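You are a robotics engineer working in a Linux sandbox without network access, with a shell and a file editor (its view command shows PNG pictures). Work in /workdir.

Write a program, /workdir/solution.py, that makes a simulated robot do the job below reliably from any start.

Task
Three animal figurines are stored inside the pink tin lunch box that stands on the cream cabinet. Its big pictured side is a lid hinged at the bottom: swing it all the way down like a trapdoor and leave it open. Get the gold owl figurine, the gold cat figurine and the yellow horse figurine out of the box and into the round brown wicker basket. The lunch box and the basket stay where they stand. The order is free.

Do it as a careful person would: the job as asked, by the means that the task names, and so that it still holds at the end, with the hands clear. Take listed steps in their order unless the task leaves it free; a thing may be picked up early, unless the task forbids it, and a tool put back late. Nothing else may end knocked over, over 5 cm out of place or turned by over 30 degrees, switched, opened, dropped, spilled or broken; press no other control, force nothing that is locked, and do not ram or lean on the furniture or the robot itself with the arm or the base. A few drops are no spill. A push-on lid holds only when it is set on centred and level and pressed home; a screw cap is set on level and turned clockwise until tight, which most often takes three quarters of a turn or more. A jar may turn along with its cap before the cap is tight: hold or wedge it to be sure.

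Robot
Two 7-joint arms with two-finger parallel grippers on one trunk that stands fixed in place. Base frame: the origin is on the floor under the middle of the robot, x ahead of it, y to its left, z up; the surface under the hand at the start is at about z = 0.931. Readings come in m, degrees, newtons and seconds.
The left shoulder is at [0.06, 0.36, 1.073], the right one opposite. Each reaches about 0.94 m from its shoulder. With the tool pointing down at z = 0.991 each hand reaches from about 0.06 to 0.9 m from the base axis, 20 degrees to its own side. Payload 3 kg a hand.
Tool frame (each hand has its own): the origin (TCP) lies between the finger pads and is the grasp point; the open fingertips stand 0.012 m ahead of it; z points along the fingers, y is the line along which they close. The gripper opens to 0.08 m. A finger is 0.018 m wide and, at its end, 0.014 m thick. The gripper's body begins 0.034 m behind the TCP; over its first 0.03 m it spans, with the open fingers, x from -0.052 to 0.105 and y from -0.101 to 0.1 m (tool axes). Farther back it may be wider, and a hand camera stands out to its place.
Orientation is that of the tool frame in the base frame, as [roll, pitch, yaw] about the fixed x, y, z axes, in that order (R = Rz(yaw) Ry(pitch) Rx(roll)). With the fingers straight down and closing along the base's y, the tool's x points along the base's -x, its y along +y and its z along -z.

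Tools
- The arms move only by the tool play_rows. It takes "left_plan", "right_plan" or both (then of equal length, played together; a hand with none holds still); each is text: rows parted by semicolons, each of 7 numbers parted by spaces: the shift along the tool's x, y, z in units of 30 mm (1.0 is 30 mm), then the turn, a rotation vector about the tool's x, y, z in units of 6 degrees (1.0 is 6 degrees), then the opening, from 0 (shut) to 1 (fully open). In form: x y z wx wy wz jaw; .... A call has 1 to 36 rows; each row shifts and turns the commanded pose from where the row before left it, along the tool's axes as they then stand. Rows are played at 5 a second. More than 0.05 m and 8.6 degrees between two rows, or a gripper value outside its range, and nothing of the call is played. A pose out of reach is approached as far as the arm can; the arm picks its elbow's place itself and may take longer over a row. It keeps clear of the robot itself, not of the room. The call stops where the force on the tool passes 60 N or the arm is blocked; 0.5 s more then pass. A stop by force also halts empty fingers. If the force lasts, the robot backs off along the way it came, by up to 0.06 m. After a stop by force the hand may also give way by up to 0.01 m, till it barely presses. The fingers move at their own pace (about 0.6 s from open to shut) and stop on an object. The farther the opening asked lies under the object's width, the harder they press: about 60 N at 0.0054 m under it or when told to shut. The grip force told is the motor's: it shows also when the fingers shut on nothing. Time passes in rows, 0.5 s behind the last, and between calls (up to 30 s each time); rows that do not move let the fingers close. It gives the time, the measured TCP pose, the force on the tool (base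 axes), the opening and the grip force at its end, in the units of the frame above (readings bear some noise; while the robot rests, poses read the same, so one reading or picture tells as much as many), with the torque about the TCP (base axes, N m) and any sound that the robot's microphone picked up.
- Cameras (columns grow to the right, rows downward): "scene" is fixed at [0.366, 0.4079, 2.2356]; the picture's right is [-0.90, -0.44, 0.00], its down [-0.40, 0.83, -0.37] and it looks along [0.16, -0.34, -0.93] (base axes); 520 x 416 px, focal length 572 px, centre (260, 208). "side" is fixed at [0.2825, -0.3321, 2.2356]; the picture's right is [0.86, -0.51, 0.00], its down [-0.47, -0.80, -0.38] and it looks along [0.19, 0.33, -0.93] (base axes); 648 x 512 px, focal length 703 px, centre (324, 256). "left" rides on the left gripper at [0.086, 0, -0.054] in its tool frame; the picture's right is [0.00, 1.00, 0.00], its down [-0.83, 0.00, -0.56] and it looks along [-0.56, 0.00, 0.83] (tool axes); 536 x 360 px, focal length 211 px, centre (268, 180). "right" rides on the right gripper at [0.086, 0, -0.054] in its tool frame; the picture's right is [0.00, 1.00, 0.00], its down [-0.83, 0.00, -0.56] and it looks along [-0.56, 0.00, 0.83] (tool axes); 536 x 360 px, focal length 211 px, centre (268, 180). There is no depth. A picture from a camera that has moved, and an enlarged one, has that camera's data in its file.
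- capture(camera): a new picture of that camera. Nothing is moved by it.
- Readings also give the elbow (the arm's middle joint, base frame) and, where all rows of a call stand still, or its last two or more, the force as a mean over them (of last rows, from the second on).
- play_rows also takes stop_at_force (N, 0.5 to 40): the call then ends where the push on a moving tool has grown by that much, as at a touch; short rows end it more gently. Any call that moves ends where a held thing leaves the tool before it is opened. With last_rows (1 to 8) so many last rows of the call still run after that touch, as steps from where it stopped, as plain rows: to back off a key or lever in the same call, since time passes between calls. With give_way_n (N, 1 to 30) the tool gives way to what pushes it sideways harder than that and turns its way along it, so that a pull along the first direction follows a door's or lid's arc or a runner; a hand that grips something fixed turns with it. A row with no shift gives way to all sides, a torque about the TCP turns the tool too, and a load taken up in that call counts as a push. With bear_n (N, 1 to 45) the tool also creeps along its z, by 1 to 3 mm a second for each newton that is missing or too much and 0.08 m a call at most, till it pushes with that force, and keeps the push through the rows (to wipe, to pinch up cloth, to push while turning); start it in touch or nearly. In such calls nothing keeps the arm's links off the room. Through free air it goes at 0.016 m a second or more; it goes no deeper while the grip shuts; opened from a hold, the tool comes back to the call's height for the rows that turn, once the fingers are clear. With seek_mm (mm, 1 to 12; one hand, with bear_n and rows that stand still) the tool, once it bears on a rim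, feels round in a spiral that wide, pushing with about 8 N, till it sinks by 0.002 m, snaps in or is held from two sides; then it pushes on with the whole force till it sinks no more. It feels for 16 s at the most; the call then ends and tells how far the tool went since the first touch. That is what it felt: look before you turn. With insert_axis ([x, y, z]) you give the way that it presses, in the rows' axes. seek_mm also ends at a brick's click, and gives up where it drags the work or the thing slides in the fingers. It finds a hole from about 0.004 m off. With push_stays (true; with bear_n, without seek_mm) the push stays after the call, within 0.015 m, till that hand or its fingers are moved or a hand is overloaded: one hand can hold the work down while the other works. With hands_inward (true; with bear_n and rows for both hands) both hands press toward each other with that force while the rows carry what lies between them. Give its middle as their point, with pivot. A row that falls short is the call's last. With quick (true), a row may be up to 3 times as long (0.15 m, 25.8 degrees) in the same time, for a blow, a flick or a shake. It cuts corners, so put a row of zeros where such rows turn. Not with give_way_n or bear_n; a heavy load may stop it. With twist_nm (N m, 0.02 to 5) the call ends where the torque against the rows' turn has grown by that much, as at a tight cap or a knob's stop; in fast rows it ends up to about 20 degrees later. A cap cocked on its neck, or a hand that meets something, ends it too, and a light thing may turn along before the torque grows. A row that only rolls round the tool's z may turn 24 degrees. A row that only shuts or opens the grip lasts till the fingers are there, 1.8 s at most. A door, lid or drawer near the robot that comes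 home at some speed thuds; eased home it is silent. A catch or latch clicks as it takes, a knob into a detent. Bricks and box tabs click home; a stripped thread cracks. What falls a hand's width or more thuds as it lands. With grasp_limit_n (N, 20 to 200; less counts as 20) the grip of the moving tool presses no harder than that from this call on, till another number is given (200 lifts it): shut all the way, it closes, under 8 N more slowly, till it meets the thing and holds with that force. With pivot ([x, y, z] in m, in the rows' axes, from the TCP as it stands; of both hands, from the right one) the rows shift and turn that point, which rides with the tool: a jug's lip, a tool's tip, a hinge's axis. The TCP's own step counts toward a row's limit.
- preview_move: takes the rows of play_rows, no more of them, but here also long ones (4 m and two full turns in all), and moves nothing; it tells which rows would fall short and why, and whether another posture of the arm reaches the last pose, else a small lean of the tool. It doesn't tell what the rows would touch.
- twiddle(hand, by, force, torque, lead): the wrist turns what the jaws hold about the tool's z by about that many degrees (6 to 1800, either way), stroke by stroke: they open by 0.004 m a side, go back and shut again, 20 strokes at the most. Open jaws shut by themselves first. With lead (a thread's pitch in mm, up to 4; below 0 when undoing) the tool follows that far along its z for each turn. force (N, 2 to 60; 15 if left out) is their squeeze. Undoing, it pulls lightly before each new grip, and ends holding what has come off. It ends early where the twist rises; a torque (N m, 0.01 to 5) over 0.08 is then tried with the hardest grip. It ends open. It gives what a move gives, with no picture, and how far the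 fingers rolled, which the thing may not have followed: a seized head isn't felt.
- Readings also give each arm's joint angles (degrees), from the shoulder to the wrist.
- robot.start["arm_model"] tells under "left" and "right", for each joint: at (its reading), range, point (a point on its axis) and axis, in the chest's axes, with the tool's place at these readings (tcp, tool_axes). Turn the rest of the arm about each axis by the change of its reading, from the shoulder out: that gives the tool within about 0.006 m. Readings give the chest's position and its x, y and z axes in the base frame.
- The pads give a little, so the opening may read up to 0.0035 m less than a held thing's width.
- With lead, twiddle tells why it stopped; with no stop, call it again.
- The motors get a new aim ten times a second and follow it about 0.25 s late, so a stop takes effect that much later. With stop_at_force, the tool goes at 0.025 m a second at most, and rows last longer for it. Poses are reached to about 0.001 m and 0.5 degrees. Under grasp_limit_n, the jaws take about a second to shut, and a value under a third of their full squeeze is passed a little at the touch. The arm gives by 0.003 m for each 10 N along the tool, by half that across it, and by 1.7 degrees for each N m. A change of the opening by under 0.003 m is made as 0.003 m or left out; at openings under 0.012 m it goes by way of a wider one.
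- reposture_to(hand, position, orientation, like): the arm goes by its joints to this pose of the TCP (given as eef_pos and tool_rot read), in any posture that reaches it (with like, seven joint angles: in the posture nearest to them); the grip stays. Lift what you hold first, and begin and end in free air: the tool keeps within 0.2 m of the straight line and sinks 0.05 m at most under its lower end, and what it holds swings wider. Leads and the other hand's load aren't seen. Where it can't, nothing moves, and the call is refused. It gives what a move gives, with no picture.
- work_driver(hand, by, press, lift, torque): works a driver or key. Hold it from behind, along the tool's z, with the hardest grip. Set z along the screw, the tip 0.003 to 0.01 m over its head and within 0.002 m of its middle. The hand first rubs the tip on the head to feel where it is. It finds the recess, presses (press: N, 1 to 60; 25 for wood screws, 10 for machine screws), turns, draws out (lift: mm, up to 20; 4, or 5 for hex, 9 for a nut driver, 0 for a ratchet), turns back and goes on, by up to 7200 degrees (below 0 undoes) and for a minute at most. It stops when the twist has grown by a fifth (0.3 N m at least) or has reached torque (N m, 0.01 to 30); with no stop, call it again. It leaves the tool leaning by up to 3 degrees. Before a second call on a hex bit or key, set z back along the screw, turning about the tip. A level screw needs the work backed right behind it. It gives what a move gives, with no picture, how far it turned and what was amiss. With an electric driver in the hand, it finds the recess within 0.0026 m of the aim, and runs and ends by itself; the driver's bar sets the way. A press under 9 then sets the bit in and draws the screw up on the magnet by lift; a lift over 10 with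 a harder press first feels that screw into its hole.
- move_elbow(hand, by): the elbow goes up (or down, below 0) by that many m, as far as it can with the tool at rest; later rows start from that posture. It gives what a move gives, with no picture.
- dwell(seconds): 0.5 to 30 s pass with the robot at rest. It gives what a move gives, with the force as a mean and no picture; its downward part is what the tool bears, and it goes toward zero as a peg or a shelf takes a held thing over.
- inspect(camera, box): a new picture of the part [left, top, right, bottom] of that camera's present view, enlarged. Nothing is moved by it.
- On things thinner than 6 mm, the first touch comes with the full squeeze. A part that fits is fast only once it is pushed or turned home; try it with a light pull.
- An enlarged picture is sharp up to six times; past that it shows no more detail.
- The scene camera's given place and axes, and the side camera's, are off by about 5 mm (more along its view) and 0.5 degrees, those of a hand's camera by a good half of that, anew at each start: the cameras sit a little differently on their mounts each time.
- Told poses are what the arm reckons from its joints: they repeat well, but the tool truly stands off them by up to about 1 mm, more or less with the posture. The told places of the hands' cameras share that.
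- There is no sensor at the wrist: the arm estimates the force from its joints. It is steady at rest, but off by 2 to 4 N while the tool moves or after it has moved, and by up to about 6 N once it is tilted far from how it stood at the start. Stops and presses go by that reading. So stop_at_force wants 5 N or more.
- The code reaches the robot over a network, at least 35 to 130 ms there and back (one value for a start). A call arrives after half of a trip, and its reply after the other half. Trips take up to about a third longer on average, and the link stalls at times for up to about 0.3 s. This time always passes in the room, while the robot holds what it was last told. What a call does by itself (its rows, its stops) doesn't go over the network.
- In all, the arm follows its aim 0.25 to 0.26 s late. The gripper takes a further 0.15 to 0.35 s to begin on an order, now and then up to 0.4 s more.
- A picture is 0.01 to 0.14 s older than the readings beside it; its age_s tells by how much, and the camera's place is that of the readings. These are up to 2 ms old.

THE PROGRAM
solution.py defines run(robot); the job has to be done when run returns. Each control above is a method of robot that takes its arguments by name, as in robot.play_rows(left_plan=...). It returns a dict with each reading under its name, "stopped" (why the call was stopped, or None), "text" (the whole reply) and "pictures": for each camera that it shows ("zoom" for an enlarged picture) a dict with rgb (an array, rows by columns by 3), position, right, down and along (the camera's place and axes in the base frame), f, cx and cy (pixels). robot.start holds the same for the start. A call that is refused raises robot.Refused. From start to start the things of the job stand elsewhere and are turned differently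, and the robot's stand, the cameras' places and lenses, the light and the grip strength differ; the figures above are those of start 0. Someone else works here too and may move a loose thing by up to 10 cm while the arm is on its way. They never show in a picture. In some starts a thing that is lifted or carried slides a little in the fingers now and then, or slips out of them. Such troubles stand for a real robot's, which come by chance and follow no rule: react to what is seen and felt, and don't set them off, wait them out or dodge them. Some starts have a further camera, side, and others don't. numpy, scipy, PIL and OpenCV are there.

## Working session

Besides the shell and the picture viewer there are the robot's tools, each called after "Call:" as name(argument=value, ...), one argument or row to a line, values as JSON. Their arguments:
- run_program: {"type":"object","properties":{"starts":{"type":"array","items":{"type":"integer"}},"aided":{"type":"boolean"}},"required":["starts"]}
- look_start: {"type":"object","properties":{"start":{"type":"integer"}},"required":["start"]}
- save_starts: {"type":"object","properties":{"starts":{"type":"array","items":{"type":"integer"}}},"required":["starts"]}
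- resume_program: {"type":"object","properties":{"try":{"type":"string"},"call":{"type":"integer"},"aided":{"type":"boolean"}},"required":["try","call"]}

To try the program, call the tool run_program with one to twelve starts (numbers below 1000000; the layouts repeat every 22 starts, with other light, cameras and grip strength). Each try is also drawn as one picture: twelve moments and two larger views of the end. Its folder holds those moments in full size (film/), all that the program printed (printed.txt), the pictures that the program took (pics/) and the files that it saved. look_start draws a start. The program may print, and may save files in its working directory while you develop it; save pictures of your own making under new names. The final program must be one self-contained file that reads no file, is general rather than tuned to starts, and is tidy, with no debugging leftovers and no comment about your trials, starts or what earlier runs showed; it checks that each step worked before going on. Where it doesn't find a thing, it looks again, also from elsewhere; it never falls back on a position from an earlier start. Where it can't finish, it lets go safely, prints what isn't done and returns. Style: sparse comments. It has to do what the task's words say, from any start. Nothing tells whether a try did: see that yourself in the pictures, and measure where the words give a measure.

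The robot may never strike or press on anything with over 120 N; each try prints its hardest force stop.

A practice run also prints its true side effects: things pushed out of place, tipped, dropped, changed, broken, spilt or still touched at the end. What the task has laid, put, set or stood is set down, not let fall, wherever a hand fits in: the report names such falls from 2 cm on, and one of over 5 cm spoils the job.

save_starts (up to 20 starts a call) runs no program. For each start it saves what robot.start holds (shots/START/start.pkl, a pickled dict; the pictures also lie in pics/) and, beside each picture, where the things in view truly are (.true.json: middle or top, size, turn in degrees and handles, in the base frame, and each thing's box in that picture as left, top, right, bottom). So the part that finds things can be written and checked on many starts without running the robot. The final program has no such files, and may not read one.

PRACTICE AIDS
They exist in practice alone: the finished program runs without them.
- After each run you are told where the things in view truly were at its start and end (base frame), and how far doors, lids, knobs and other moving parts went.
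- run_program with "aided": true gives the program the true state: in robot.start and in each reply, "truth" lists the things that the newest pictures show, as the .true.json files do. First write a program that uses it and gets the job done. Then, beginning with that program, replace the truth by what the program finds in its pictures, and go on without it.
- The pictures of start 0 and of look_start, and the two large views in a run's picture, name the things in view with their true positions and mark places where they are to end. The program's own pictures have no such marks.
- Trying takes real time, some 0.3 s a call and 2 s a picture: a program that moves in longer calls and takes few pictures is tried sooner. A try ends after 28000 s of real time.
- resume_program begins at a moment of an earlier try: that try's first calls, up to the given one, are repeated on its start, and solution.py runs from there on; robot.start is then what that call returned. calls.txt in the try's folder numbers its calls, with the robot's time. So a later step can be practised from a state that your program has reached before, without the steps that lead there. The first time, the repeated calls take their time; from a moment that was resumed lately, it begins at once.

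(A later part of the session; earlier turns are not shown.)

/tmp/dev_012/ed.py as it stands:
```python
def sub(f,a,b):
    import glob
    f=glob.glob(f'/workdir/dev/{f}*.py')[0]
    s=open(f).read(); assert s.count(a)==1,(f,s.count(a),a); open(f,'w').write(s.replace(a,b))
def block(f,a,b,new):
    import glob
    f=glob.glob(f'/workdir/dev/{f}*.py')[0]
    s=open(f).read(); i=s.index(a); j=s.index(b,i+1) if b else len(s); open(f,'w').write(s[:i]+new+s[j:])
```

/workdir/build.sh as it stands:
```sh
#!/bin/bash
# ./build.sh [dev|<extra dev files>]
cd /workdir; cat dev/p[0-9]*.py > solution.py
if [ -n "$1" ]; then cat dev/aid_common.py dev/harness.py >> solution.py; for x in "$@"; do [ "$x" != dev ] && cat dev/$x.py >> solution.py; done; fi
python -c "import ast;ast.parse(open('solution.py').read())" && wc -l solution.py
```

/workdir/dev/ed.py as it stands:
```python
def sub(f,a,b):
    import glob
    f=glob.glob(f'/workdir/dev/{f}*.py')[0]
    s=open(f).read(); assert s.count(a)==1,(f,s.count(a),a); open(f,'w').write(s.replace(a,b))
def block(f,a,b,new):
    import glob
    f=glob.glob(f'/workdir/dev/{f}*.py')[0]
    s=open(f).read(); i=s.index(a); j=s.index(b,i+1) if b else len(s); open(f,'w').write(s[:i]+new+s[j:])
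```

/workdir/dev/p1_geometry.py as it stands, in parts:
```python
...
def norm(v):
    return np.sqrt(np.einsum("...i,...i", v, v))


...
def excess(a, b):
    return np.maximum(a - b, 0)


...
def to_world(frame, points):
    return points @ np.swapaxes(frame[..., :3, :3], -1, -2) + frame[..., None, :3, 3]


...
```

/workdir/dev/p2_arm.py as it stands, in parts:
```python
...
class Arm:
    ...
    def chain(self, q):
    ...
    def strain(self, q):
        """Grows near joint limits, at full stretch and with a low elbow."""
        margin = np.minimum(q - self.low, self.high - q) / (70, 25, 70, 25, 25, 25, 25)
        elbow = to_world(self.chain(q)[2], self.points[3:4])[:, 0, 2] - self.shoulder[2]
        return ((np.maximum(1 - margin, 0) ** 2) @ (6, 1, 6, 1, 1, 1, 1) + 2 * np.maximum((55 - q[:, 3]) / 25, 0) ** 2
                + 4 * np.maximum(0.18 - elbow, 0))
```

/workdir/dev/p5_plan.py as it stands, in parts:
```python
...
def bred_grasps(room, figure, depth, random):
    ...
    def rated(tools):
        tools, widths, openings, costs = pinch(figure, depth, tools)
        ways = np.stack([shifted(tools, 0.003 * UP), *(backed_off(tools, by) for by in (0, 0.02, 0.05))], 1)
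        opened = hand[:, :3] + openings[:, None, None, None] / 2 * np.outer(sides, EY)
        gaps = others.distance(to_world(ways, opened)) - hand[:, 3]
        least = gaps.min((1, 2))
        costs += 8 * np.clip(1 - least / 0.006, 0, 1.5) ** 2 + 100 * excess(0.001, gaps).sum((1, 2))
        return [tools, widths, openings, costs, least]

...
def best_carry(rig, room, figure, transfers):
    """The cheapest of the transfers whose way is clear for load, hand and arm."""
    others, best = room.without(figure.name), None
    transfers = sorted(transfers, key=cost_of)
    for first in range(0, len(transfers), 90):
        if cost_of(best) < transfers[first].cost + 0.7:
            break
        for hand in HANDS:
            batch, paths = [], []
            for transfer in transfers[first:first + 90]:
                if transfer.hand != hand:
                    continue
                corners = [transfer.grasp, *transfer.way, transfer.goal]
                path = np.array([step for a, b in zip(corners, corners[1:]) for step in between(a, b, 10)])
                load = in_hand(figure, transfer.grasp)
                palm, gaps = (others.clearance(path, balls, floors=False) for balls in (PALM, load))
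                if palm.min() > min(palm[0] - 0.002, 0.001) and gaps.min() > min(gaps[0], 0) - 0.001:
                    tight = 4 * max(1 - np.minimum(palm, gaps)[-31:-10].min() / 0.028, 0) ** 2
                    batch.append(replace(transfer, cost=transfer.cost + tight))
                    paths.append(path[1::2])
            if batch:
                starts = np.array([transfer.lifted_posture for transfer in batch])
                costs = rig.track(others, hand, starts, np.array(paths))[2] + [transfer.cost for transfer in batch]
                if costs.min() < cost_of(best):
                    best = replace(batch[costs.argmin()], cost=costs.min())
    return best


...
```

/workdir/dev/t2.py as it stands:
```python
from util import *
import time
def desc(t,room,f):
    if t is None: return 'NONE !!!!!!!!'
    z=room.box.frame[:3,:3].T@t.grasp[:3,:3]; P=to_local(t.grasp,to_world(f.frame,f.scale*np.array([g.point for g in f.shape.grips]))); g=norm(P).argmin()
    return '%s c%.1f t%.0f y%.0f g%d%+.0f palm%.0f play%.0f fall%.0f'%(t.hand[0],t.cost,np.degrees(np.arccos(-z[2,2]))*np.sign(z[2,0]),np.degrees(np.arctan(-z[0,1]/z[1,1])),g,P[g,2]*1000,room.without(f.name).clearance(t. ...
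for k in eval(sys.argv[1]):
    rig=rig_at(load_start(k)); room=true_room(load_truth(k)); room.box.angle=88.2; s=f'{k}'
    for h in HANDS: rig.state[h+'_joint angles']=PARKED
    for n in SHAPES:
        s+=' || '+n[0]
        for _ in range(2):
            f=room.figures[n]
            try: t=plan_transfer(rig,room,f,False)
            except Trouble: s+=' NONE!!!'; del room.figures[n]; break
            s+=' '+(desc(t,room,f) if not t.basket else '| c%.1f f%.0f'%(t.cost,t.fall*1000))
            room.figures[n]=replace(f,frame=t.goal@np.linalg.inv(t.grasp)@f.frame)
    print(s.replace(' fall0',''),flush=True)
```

```bash
cd /workdir && cat dev/p6_sight.py
```

```text
# ---------------------------------------------------------------- pictures

CAMERAS = ("scene", "side", *HANDS)
MERIT = attrgetter("merit")
WIDE, NARROW = (0.025, 0.018, 0.012, 0.008), (0.008, 0.005, 0.003, 0.002)
MEDIUM = (0.012, *NARROW)
TO_TONES = np.array([[1 / 3, 1 / 3, 1 / 3], [1, -1, 0], [0, -1, 1]], np.float32).T


def ramp(value, no, yes):
    """Runs from -1 at no to 1 at yes."""
    return np.clip(2 * (value - no) / (yes - no) - 1, -1, 1)


def sample(image, pixels):
    spots = np.clip(pixels, -99, 9999).astype(np.float32).reshape(len(pixels), -1, 2)
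    return cv2.remap(image, spots, None, cv2.INTER_LINEAR).reshape(pixels.shape[:-1] + image.shape[2:])


def lattice(frame, xs, ys):
    return to_world(frame, np.stack(np.meshgrid(xs, ys, 0.0, indexing="ij"), -1)[:, :, 0])


def camera_frame(picture):
    return aim(picture["position"], np.array(picture["along"]), np.array(picture["right"]))


class View:
    """A picture as tones: the logarithms of brightness, red over green and blue over green."""

    def __init__(self, camera, picture, robot_balls):
        self.index = CAMERAS.index(camera)
        self.told = camera_frame(picture)
        self.frame = self.told
        self.focal, self.centre = picture["f"], np.array([picture["cx"], picture["cy"]]) - 0.5
        rgb = cv2.GaussianBlur(np.asarray(picture["rgb"], np.float32), (0, 0), 0.8)
        self.glare = (rgb.max(-1) > 250).astype(np.float32)
        self.tones, self.plain = np.log(rgb + 12) @ TO_TONES, (rgb + 12) @ TO_TONES
        away = robot_balls[:, :3] - self.eye
        cover = np.sqrt(np.maximum(norm(away) ** 2 - robot_balls[:, 3] ** 2, 0))
        free = (self.rays(4) @ away.T < cover).all(-1)
        self.free = cv2.resize(free.astype(np.float32), rgb.shape[1::-1], interpolation=cv2.INTER_NEAREST)

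    @property
    def eye(self):
        return self.frame[:3, 3]

    def corrected(self, offset):
        return self.told @ pose(offset[:3], turn(offset[3:], 1))

    def rays(self, step):
        rows, columns = self.tones.shape[:2]
        pixels = np.stack(np.meshgrid(np.arange(0, columns, step), np.arange(0, rows, step)), -1) + (step - 1) / 2
        flat = (pixels - self.centre) / self.focal
        return unit(np.dstack([flat, np.ones(flat.shape[:2])])) @ self.frame[:3, :3].T

    def project(self, points, frame=None):
        local = to_local(self.frame if frame is None else frame, points)
        return self.centre + self.focal * local[..., :2] / np.maximum(local[..., 2:], 1e-4)

    def pixels_per_metre(self, points):
        return self.focal / np.maximum(to_local(self.frame, points)[..., 2], 0.02)

    def commonest_tone(self, points):
        """The commonest of the brighter tones at the points; None if few of them are in sight."""
        pixels = self.project(points.reshape(-1, 3))
        tones = sample(self.tones, pixels)[sample(self.free * (1 - self.glare), pixels) > 0.99]
        if len(tones) < 40:
            return None
        tones = tones[tones[:, 0] > np.percentile(tones[:, 0], 95) - 0.4]
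        tones = tones[::1 + len(tones) // 400]
        alike = norm((tones[:, None] - tones) / (0.25, 0.03, 0.03)) < 1
        return tones[alike[alike.sum(1).argmax()]].mean(0)

    def find_edges(self, strokes, span):
        """Looks across each stroke for an edge. Gives the normals, the distances in pixels, and which had one."""
        ends = self.project(strokes)
        along = unit(ends[:, 1] - ends[:, 0])
        normals = along[:, ::-1] * (1, -1)
        reach = np.maximum(span * self.pixels_per_metre(strokes[:, 0]), 3)[:, None]
        share = np.linspace(-1, 1, 49)
        spots = (ends[:, None, :1] + (reach * share)[..., None, None] * normals[:, None, None]
                 + np.linspace(-3, 3, 4)[:, None] * along[:, None, None])
        step = (np.maximum(reach / 24, 1) * normals)[:, None, None]
        ahead, behind = sample(self.plain, spots + step).mean(2), sample(self.plain, spots - step).mean(2)
        contrast = norm((ahead - behind) * (1, 2, 2)) / ahead[..., :1].mean(1).clip(12)
        peaks = (contrast == ndimage.maximum_filter1d(contrast, 3, axis=1)) & (np.abs(share) < 1) & (contrast > 0.05)
        merit = peaks * contrast / (contrast + 0.2) * np.exp(-share ** 2)
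        return normals, reach[:, 0] * share[merit.argmax(1)], peaks.any(1)


def visible_strokes(thing, view, room):
    strokes, shown = thing.outline(view.eye)
    pixels = view.project(strokes[:, 0])
    inside = (pixels > 4).all(1) & (pixels < np.array(view.free.shape[::-1]) - 5).all(1)
    shown = np.flatnonzero(shown & inside & (sample(view.free, pixels) > 0.99))
    return shown[room.shows(view.eye, strokes[shown, 0])]


def in_sight(figure, views, room):
    others = room.without(figure.name)
    return all(len(visible_strokes(figure, view, others)) > 0.4 * figure.outline(view.eye)[1].sum() for view in views)


@dataclass
class Fit:
    """A thing with its covariance. If the cameras' offsets are found with it, they follow it in the covariance."""
    thing: object
    covariance: np.ndarray
    offsets: np.ndarray = None
    share: float = 0.0  # of the visible outline that met an edge
    count: int = 0

    @property
    def merit(self):
        return self.share * self.count / (self.count + 20)


def edge_equations(prior, change, view, room, span):
    """For each visible stroke: how it moves with the unknowns, its distance to an edge, its scale, if it has one."""
    def slopes(places):
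        return ((np.array(places) - view.project(strokes[:, 0])) * normals).sum(-1).T / 1e-5

    own = len(change) - (0 if prior.offsets is None else prior.offsets.size)
    slot = slice(own + 6 * view.index, own + 6 * view.index + 6)
    if prior.offsets is not None:
        view.frame = view.corrected(prior.offsets[view.index] + change[slot])
    thing = prior.thing.changed(change[:own])
    shown = visible_strokes(thing, view, room.with_thing(thing))
    jacobian = np.zeros((len(shown), len(change)))
    if not len(shown):
        return jacobian, [], [], np.zeros(0, bool)
    strokes = thing.outline(view.eye)[0][shown]
    normals, distances, found = view.find_edges(strokes, span)
    jacobian[:, :own] = slopes([view.project(prior.thing.changed(change[:own] + step).outline(view.eye)[0][shown, 0])
                                for step in 1e-5 * np.eye(own)])
    if prior.offsets is not None:
        offset = prior.offsets[view.index] + change[slot]
        jacobian[:, slot] = slopes([view.project(strokes[:, 0], view.corrected(offset + step))
                                    for step in 1e-5 * np.eye(6)])
    return jacobian, distances, view.pixels_per_metre(strokes[:, 0]), found


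def fit_edges(prior, views, room, spans, change=None):
    """Draws the outline onto the edges in the views: an iterated Kalman update with a narrowing search."""
    change = np.zeros(len(prior.covariance)) if change is None else change
    for span in spans:
        columns = zip(*(edge_equations(prior, change, view, room, span) for view in views))
        jacobian, distances, scales, found = map(np.concatenate, columns)
        if len(found) < 15:
            return replace(prior, share=0.0, count=0)
        targets = distances + jacobian @ change
        for width in (0.8, 0.5, 0.3, 0.25):
            misses = targets - jacobian @ change
            weights = found * (1 + (misses / (width * np.maximum(span * scales, 3))) ** 2) ** -2
            weights /= 1 + ((0.001 + 0.1 * span) * scales) ** 2
            information = np.linalg.inv(prior.covariance) + jacobian.T * weights @ jacobian
            change = np.linalg.solve(information, jacobian.T * weights @ targets)
    offsets = None if prior.offsets is None else prior.offsets + change[-prior.offsets.size:].reshape(-1, 6)
    share = (found & (np.abs(misses) < 0.7 + 0.0005 * scales)).mean()
    return Fit(prior.thing.changed(change), np.linalg.inv(information), offsets, share, len(found))


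def best_fit(prior, views, room, spans, tries, enough=0.85):
    """Fits from several first guesses, till one is good."""
    draws = np.random.default_rng(3).multivariate_normal(np.zeros(len(prior.covariance)), prior.covariance, tries - 1)
    best = fit_edges(prior, views, room, spans)
    for change in 0.7 * draws:
        if best.share > enough or not best.count:
            break
        best = max(best, fit_edges(prior, views, room, spans, change), key=MERIT)
    return best


def refit(thing, play, views, room):
    """Fits a thing where it was, or near by if that is clearly better."""
    fit = fit_edges(Fit(thing, play / 100), views, room, NARROW[2:]) if views else Fit(thing, play)
    if fit.count > 25 and fit.share < 0.88:
        moved = best_fit(Fit(thing, play), views, room, NARROW, 8, 0.9)
        if moved.share > fit.share + 0.08 and moved.count > 0.8 * fit.count:
            return moved
    return fit


def spread(*sigmas):
    return np.diag(np.hstack(sigmas) ** 2)


def pink(view):
    light, red, blue = cv2.split(view.tones)
    return np.minimum(ramp(0.5 * red + blue + 0.12 * np.minimum(light, 0), 0.02, 0.1),
                      ramp(light + red, -0.9, -0.5))


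def brown(view):
    light, red, blue = cv2.split(view.tones)
    return np.minimum.reduce([ramp(light, -0.45, -0.75), ramp(red, -0.05, 0.08), ramp(red + blue, 0.65, 0.45)])


def votes(views, maps, points):
    """What the views' maps say of the points, summed; a view that doesn't show a point says nothing."""
    return sum(sample(shade * view.free, view.project(points)) for view, shade in zip(views, maps))


def summits(scores, count):
    tops = np.flatnonzero(scores == ndimage.maximum_filter(scores, 7))
    return zip(*np.unravel_index(tops[np.argsort(-scores.flat[tops])[:count]], scores.shape))


def guess_box(views, room):
    """The place where a block of the box's size looks pink from all sides."""
    floor = lattice(pose(room.table * UP), np.arange(0.2, 1.2, 0.01), np.arange(-0.8, 0.8, 0.01))
    maps = [pink(view) for view in views]
    column = sum(votes(views, maps, floor + height * UP) for height in (0.01, 0.05, 0.13, 0.17))
    patch = lattice(np.eye(4), *[np.arange(-14, 15) * 0.01] * 2)
    yaws = np.arange(-70, 71, 5)
    depth = (Box.BACK + 0.01) / 2
    stamps = [1 + ramp(block_distance(patch @ turn(UP, yaw), (-depth, -Box.HALF, -1), (depth, Box.HALF, 1)),
                       0.005, -0.005) for yaw in yaws]
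    scores = np.array([cv2.filter2D(column, -1, stamp / stamp.sum()) for stamp in stamps])
    if room.box:
        scores[:, norm(floor - room.box.point(depth, 0, 0)) > 0.16] = -99
    k, i, j = next(summits(scores, 1))
    frame = pose(floor[i, j] + Box.HINGE * UP - depth * heading(yaws[k]), turn(UP, yaws[k]))
    return replace(room.box, frame=frame) if room.box else Box(frame, 1.0, 8)


def guess_baskets(views, room):
    """Places on the top where a tub of the basket's size looks brown from all sides, and what is round it doesn't."""
    floor = lattice(pose(room.table * UP), np.arange(0.1, 1.2, 0.01), np.arange(-0.9, 0.9, 0.01))
    maps = [brown(view) for view in views]
    column = sum(votes(views, maps, floor + height * UP) for height in (0.04, 0.07, 0.095))
    radius = norm(lattice(np.eye(4), *[np.arange(-12, 13) * 0.01] * 2))
    inner, outer = radius < 0.075, (radius > 0.085) & (radius < 0.125)
    scores = cv2.filter2D(column, -1, inner / inner.sum() - 0.8 * outer / outer.sum())
    scores[(room.inland(floor) < 0) | (room.shelf_distance(floor) < 0.04) | (room.box.distance(floor) < 0.04)] = -99
    return [Basket(floor[i, j], 0.081, 0.097) for i, j in summits(scores, 3)]


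def find_shelf(views, frame):
    """The near corner of the dark shelf beside the box, as a frame that is square with the box's."""
    floor = lattice(frame, np.arange(-0.6, 0.2, 0.005), np.arange(0.08, 0.55, 0.005))
    seen = np.array([votes([view], [ramp(view.tones @ (1, -3, 0), -0.6, -1)], floor) for view in views])
    dark = np.where(seen.min(0) < 0, seen.min(0), seen.max(0))
    stamp = np.zeros((41, 41))
    stamp[14:, 14:] = -1 / (27 ** 2 - 21 ** 2)
    stamp[20:, 20:] = 1 / 21 ** 2
    scores = cv2.filter2D(dark, -1, stamp, borderType=cv2.BORDER_CONSTANT)
    spot = next(summits(scores, 1))
    return pose(floor[spot], frame[:3, :3]) @ pose((-0.012, -0.006, 0)) if scores[spot] > 1 else None


def find_top(views, frame):
    """The front, back and right edges of the cabinet's top, in the box's frame."""
    steps = np.arange(-0.9, 0.6, 0.005)
    floor, profiles = lattice(frame, steps, steps), np.zeros((3, len(steps)))
    for view in views:
        pixels = view.project(floor)
        tones, free = sample(view.tones, pixels), (sample(view.free, pixels) > 0.99) & (steps < 0.2)
        cream = free & (norm(tones / (0.5, 0.1, 0.1)) < 1)
        for profile, (axis, way) in zip(profiles, ((0, -1), (0, 1), (1, -1))):
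            step = np.minimum(norm((np.roll(tones, -2 * way, axis) - tones) * (1, 3, 3)), 0.15) ** 2
            inside = cream & np.roll(cream, 4 * way, axis)
            profile += (step * inside * np.roll(free, -2 * way, axis)).sum(1 - axis)
    beyond = [steps < -0.1, steps > Box.BACK - 0.01, steps < -0.2]
    return tuple(steps[np.argmax(profiles * beyond, 1)])


def clues(view, name, room, place):
    """Per pixel: how much it looks like the figurine, and the direction of the edge there (as a doubled angle)."""
    size = view.free.shape[::-1]
    per_mm = view.pixels_per_metre(place) / 1000
    shrink = min(1.3 / per_mm, 1)
    tones = cv2.resize(view.tones, None, fx=shrink, fy=shrink, interpolation=cv2.INTER_AREA)
    per_mm *= shrink
    down, across = np.gradient(tones * np.float32((1, 1.5, 1.5)), axis=(0, 1))
    strength = (across ** 2 + down ** 2).sum(-1)
    edges = np.dstack([(across ** 2 - down ** 2).sum(-1), 2 * (across * down).sum(-1)]) / (strength[..., None] + 0.003)
    light, red, blue = cv2.split(tones)
    yellow = ramp(blue, -0.25, -0.5)
    green = np.minimum(ramp(red, 0, -0.1), ramp(light, -0.5, -0.8))
    if name == "owl":
        busy = np.uint8(np.clip(np.sqrt(strength) * per_mm * 2000, 0, 255))
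        look = np.minimum(ramp(cv2.medianBlur(busy, 2 * int(3 + 4 * per_mm) + 1) / 2000, 0.025, 0.06), -yellow)
    else:
        look = yellow if name == "cat" else np.maximum(yellow, green)
    maps = cv2.resize(np.dstack([look, cv2.GaussianBlur(edges, (0, 0), per_mm)]).astype(np.float32), size)
    free = view.free.copy()
    for other in room.without(name).figures.values():
        for ball in other.balls():
            radius = (ball[3] + 0.001) * view.pixels_per_metre(ball[:3])
            cv2.circle(free, view.project(ball[:3]).clip(-9999, 9999).astype(int), int(radius), 0, -1)
    return maps * free[..., None]


def likeness(figure, views, maps, shifts, room=None):
    """How well the figurine, at each of the shifts, agrees with the views."""
    total, count = np.zeros(len(shifts)), 0
    for view, seen in zip(views, maps):
        strokes, shown = figure.outline(view.eye)
        strokes = strokes[visible_strokes(figure, view, room) if room else shown]
        if len(strokes) < 20:
            continue
        ends = view.project(strokes)
        x, y = unit(ends[:, 1] - ends[:, 0]).T
        outward = np.column_stack([-y, x]) * np.maximum(0.0025 * view.pixels_per_metre(figure.middle), 2)
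        pixels = view.project(strokes[:, 0] + shifts[:, None])
        on, inside, outside = (sample(seen, pixels + way * outward) for way in (0, -1, 1.5))
        core = sample(seen, view.project(figure.balls()[12:, :3] + shifts[:, None]))[..., 0].mean(1)
        total += (on[..., 1] * (y * y - x * x) - on[..., 2] * 2 * x * y
                  + 0.2 * (inside[..., 0] - outside[..., 0]) + 0.15 * core[:, None]).sum(1)
        count += len(strokes)
    return total / (count + 15)


def stances(name, scale, upright):
    """The figurine standing or lying in all directions, on the level 0 and with its middle over the origin."""
    def laid(axes):
        figure = Figure(name, pose(np.zeros(3), axes), scale)
        balls = figure.balls()
        return figure.shifted((*-figure.middle[:2], (balls[:, 3] - balls[:, 2]).max()))

    def lying(roll):
        return min((laid(turn(EY, tilt) @ turn(UP, roll)) for tilt in range(70, 115, 3)), key=lambda f: f.middle[2])

    rolls = range(0, 360, 30 if name == "horse" else 90)
    return [laid(turn(UP, yaw) @ figure.frame[:3, :3])
            for figure in ([laid(np.eye(3))] if upright else map(lying, rolls)) for yaw in range(0, 360, 15)]


def best_shift(figure, views, maps, step):
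    shifts = lattice(np.eye(4), *[np.arange(-6, 7) * step] * 2).reshape(-1, 3)
    scores = likeness(figure, views, maps, shifts)
    return scores.max(), figure.shifted(shifts[scores.argmax()])


def settled(figure, room):
    balls = figure.balls()
    return figure.shifted((room.level(balls[:, :3]) + balls[:, 3] - balls[:, 2]).max() * UP)


def tumble(guess, views, maps, room):
    """Rolls and tilts a figurine at random, in ever smaller steps, and keeps each step that fits the views better."""
    random = np.random.default_rng(4)
    for step in np.geomspace(25, 4, 100):
        figure = settled(guess[1].changed([0, 0, 0, *random.normal(0, step, 3), 0]), room)
        guess = max(guess, best_shift(figure, views, maps, step / 10000), key=SCORE)
    return guess[1]


def variants(figure, views, maps):
    """The figurine at the sizes, heights and turns about its own axis that fit the views best."""
    tried = [Figure(figure.name, shifted(figure.frame @ pose(np.zeros(3), turn(UP, spin)), up * UP), scale)
             for scale, up, spin in product((0.96, 1, 1.04), (-0.002, 0, 0.002), range(0, 360, 15))]
    return sorted((best_shift(one, views, maps, 0.0012) for one in tried), key=SCORE)[-3:]


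def refine_figure(figure, views, maps, room, play=0.006):
    """Fits the figurine to the edges near by. Returns its likeness and the figurine."""
    loose = 1 if figure.upright else 4
    covariance = spread(play, play, 0.0007 * loose, loose, loose, 15, 0.012)
    covariance[3:6, 3:6] += 200 * np.outer(figure.frame[:3, 2], figure.frame[:3, 2])
    figure = fit_edges(Fit(figure, covariance), views, room, (0.004, 0.003, 0.003, 0.002)).thing
    return likeness(figure, views, maps, np.zeros((1, 3)), room.without(figure.name))[0], figure


def colour_heat(upright, views, maps, room, floor):
    """For each place on the floor, how much the space over it has the figurine's colour."""
    heat = 0
    for view, seen in zip(views, maps):
        shown = room.shows(view.eye, floor.reshape(-1, 3) + 0.025 * UP).reshape(floor.shape[:2])
        for height in (0.005, 0.025, 0.042, 0.06) if upright else (0.01, 0.02, 0.03):
            heat += np.maximum(sample(seen[..., 0], view.project(floor + height * UP)), -0.4) * shown
    return cv2.GaussianBlur(heat, (0, 0), 1.9)


def outline_heat(figures, views, maps, floor):
    """For each place on the floor, the best likeness of the figures when they are put there."""
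    heat = np.zeros(floor.shape[:2])
    for tile in product([slice(first, first + 19) for first in range(0, len(floor), 19)], repeat=2):
        places = floor[tile].reshape(-1, 3)
        middle = places.mean(0)
        heat[tile].flat = np.max([likeness(f.shifted(middle), views, maps, places - middle) for f in figures], 0)
    return heat


def find_figure(last, views, room, around, radius):
    """Searches the surfaces round a place. Returns the best likeness and the figurine that has it."""
    name, others = last.name, room.without(last.name)
    maps = [clues(view, name, room, around) for view in views]
    floor = lattice(pose(around), *[np.arange(-radius, radius, 0.004)] * 2)
    floor[..., 2] = room.level(floor)
    taken = (others.distance(floor + 0.025 * UP, floors=False) < 0.007) | (room.inland(floor) < -0.01)
    guesses, varied = [], []
    for upright in (True, False):
        figures = stances(name, last.scale, upright)
        # The owl mirrors what is round it and has no colour to go by.
        heat = (outline_heat(figures[:24:6 if upright else 1], views, maps, floor) if name == "owl" else
                colour_heat(upright, views, maps, others, floor))
        found = [best_shift(figure.shifted(floor[spot]), views, maps, 0.0035)
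                 for spot, figure in product(summits(np.where(taken, -99, heat), 4), figures)]
        found = [best_shift(figure, views, maps, 0.002) for _, figure in sorted(found, key=SCORE)[-12:]]
        guesses += sorted(found, key=SCORE)[-3:]
        varied += variants(guesses[-1][1], views, maps)
    if norm(last.middle - around) < radius:
        guesses.append(best_shift(settled(last, room), views, maps, 0.002))
    score, best = max((refine_figure(figure, views, maps, room) for _, figure in guesses + varied), key=SCORE)
    if score > 0.6 and best.upright:
        return score, best
    askew = max((refine_figure(tumble(guess, views, maps, room), views, maps, room) for guess in guesses[2:]),
                key=SCORE)
    return askew if askew[0] > score + 0.05 else (score, best)
```

```bash
cd /workdir && grep -n "np.maximum(.*, 0)" dev/p[0-9]*.py | cut -c1-170
```

```text
dev/p1_geometry.py:48:    return np.maximum(a - b, 0)
dev/p1_geometry.py:110:    return np.where(deepest > 0, norm(np.maximum(over, 0)), deepest)
dev/p2_arm.py:134:        return ((np.maximum(1 - margin, 0) ** 2) @ (6, 1, 6, 1, 1, 1, 1) + 2 * np.maximum((55 - q[:, 3]) / 25, 0) ** 2
dev/p2_arm.py:135:                + 4 * np.maximum(0.18 - elbow, 0))
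dev/p3_room.py:167:        walls = np.where(hollow < 0, np.hypot(hollow, np.maximum(self.FRONT - local[..., 0], 0)), walls)
dev/p4_rig.py:118:            here = arm.strain(moved) + 4 * np.maximum(1 - gap / 0.06, 0) ** 2
dev/p5_plan.py:41:    costs = 0.04 * np.array(options)[:, 0] + 5 * np.maximum(1 - gaps / 0.015, 0) ** 2
dev/p5_plan.py:106:    costs = costs + 4 * np.maximum(1 - palm / 0.012, 0) ** 2 + 4 * np.maximum(1 - best / 0.007, 0) ** 2
dev/p5_plan.py:117:    reach = sides - 0.6 * np.maximum(-0.007 - z, 0)
dev/p5_plan.py:216:        costs += 150 * np.maximum(0.008 - gap, 0) + 100 * np.maximum(gap - 0.01, 0) * (len(inside) == 1)
dev/p5_plan.py:239:    costs[waiting] += 3 * np.maximum(1 - outside / 0.02, 0) ** 2
dev/p5_plan.py:408:        pairs = cost[:, None] + cost + 0.15 * np.maximum(42 - apart, 0) + 0.004 * norm(q[:, None] - q)
dev/p6_sight.py:40:        cover = np.sqrt(np.maximum(norm(away) ** 2 - robot_balls[:, 3] ** 2, 0))
```

```bash
cd /workdir && cat > /tmp/e.py <<'EOF'
import sys; sys.path.insert(0,'/workdir/dev')
from ed import *
sub('p1','''    return np.maximum(a - b, 0)
''','''    return np.maximum(a - b, 0)


def cramped(gap, wanted):
    """A cost that is 0 where the gap is as wide as wanted, and 1 where it is closed."""
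    return excess(1, gap / wanted) ** 2
''')
block('p2','        margin = np.minimum(q - self.low',None,'''        limits = cramped(np.minimum(q - self.low, self.high - q), (70, 25, 70, 25, 25, 25, 25))
        elbow = to_world(self.chain(q)[2], self.points[3:4])[:, 0, 2] - self.shoulder[2]
        return limits @ (6, 1, 6, 1, 1, 1, 1) + 2 * cramped(q[:, 3] - 30, 25) + 4 * excess(0.18, elbow)


''')
sub('p3','np.maximum(self.FRONT - local[..., 0], 0)','excess(self.FRONT, local[..., 0])')
sub('p4','np.maximum(1 - gap / 0.06, 0) ** 2','cramped(gap, 0.06)')
sub('p5','np.maximum(1 - gaps / 0.015, 0) ** 2','cramped(gaps, 0.015)')
sub('p5','4 * np.maximum(1 - palm / 0.012, 0) ** 2 + 4 * np.maximum(1 - best / 0.007, 0) ** 2','4 * cramped(palm, 0.012) + 4 * cramped(best, 0.007)')
sub('p5','np.maximum(-0.007 - z, 0)','excess(-0.007, z)')
sub('p5','150 * np.maximum(0.008 - gap, 0) + 100 * np.maximum(gap - 0.01, 0)','150 * excess(0.008, gap) + 100 * excess(gap, 0.01)')
sub('p5','np.maximum(1 - outside / 0.02, 0) ** 2','cramped(outside, 0.02)')
sub('p5','np.maximum(42 - apart, 0)','excess(42, apart)')
sub('p5','4 * max(1 - np.minimum(palm, gaps)[-31:-10].min() / 0.028, 0) ** 2','4 * cramped(np.minimum(palm, gaps)[-31:-10].min(), 0.028)')
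sub('p5','8 * np.clip(1 - least / 0.006, 0, 1.5) ** 2','8 * cramped(least.clip(-0.003), 0.006)')
sub('p6','np.maximum(norm(away) ** 2 - robot_balls[:, 3] ** 2, 0)','excess(norm(away) ** 2, robot_balls[:, 3] ** 2)')
EOF
python /tmp/e.py; cd dev; export OMP_NUM_THREADS=1; timeout 570 python t2.py "range(0,22,2)" > /tmp/a.txt 2>&1 & timeout 570 python t2.py "range(1,22,2)" > /tmp/b.txt 2>&1 & wait; cat /tmp/a.txt /tmp/b.txt | sed -E 's/ t-?[0-9]+ y-?[0-9]+ g[0-9][+-][0-9]+//g'; cd ..; ./build.sh dev
```

```text
0 || h l c3.4 palm5 play10 | c0.3 f0 || c r c2.8 palm11 play4 | c0.4 f0 || o l c3.0 palm8 play4 | c0.4 f0
2 || h l c0.6 palm14 play10 | c0.9 f0 || c r c2.1 palm8 play4 | c0.4 f0 || o l c2.3 palm8 play4 | c1.4 f0
4 || h l c0.6 palm14 play10 | c0.4 f0 || c r c1.5 palm10 play4 | c0.6 f0 || o l c2.4 palm7 play4 | c0.3 f0
6 || h r c0.6 palm12 play10 | c0.9 f0 || c r c1.6 palm9 play4 | c1.2 f0 || o l c2.4 palm8 play4 | c1.7 f0
8 || h l c3.9 palm6 play10 | c0.7 f0 || c l c2.9 palm7 play4 | c1.5 f0 || o l c3.1 palm8 play4 | c2.8 f6
10 || h r c0.6 palm12 play10 | c2.1 f3 || c r c3.8 palm11 play2 | c2.5 f3 || o l c3.9 palm9 play2 | c4.5 f12
12 || h l c1.0 palm11 play10 | c2.2 f3 || c r c1.8 palm12 play4 | c2.5 f3 || o l c2.6 palm8 play4 | c5.2 f12
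14 || h l c0.7 palm12 play10 | c0.4 f0 || c l c3.3 palm9 play4 | c0.4 f0 || o l c3.3 palm10 play3 | c0.9 f0
16 || h r c0.6 palm12 play10 | c0.4 f0 || c r c2.1 palm9 play4 | c1.2 f0 || o l c2.9 palm8 play3 | c0.9 f0
18 || h l c4.1 palm5 play10 | c0.3 f0 || c l c4.5 palm6 play3 | c0.8 f0 || o l c4.4 palm11 play3 | c1.0 f0
20 || h l c1.1 palm12 play10 | c0.3 f0 || c r c2.7 palm10 play3 | c0.4 f0 || o l c3.0 palm8 play3 | c0.3 f0
1 || h l c1.8 palm12 play10 | c0.4 f0 || c r c1.9 palm12 play4 | c0.4 f0 || o l c2.5 palm9 play4 | c0.4 f0
3 || h l c0.6 palm11 play10 | c1.0 f0 || c r c1.3 palm13 play6 | c1.5 f0 || o l c2.2 palm10 play6 | c3.3 f6
5 || h r c0.3 palm13 play10 | c0.3 f0 || c r c2.6 palm12 play3 | c0.4 f0 || o l c3.5 palm11 play2 | c0.3 f0
7 || h l c1.3 palm11 play10 | c1.5 f0 || c l c2.9 palm9 play4 | c0.6 f0 || o l c2.9 palm8 play4 | c1.0 f0
9 || h l c0.5 palm15 play10 | c0.4 f0 || c r c2.3 palm11 play4 | c0.4 f0 || o l c3.0 palm7 play3 | c1.1 f0
11 || h l c1.7 palm12 play10 | c1.6 f0 || c l c2.6 palm11 play4 | c1.0 f0 || o l c2.6 palm8 play4 | c1.9 f0
13 || h l c1.1 palm13 play10 | c0.3 f0 || c r c3.1 palm10 play4 | c0.2 f0 || o l c2.4 palm8 play4 | c0.7 f0
15 || h l c0.7 palm13 play10 | c0.9 f0 || c r c1.9 palm9 play6 | c0.3 f0 || o l c2.2 palm8 play4 | c0.9 f0
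17 || h l c1.0 palm10 play10 | c1.1 f0 || c r c2.3 palm12 play4 | c1.6 f0 || o l c2.6 palm9 play4 | c2.8 f6
19 || h r c0.2 palm13 play10 | c0.9 f0 || c r c2.0 palm8 play4 | c0.4 f0 || o r c2.2 palm9 play4 | c1.0 f0
21 || h r c0.4 palm15 play10 | c0.3 f0 || c r c3.6 palm7 play3 | c0.4 f0 || o l c4.2 palm9 play2 | c0.3 f0
2196 solution.py
```

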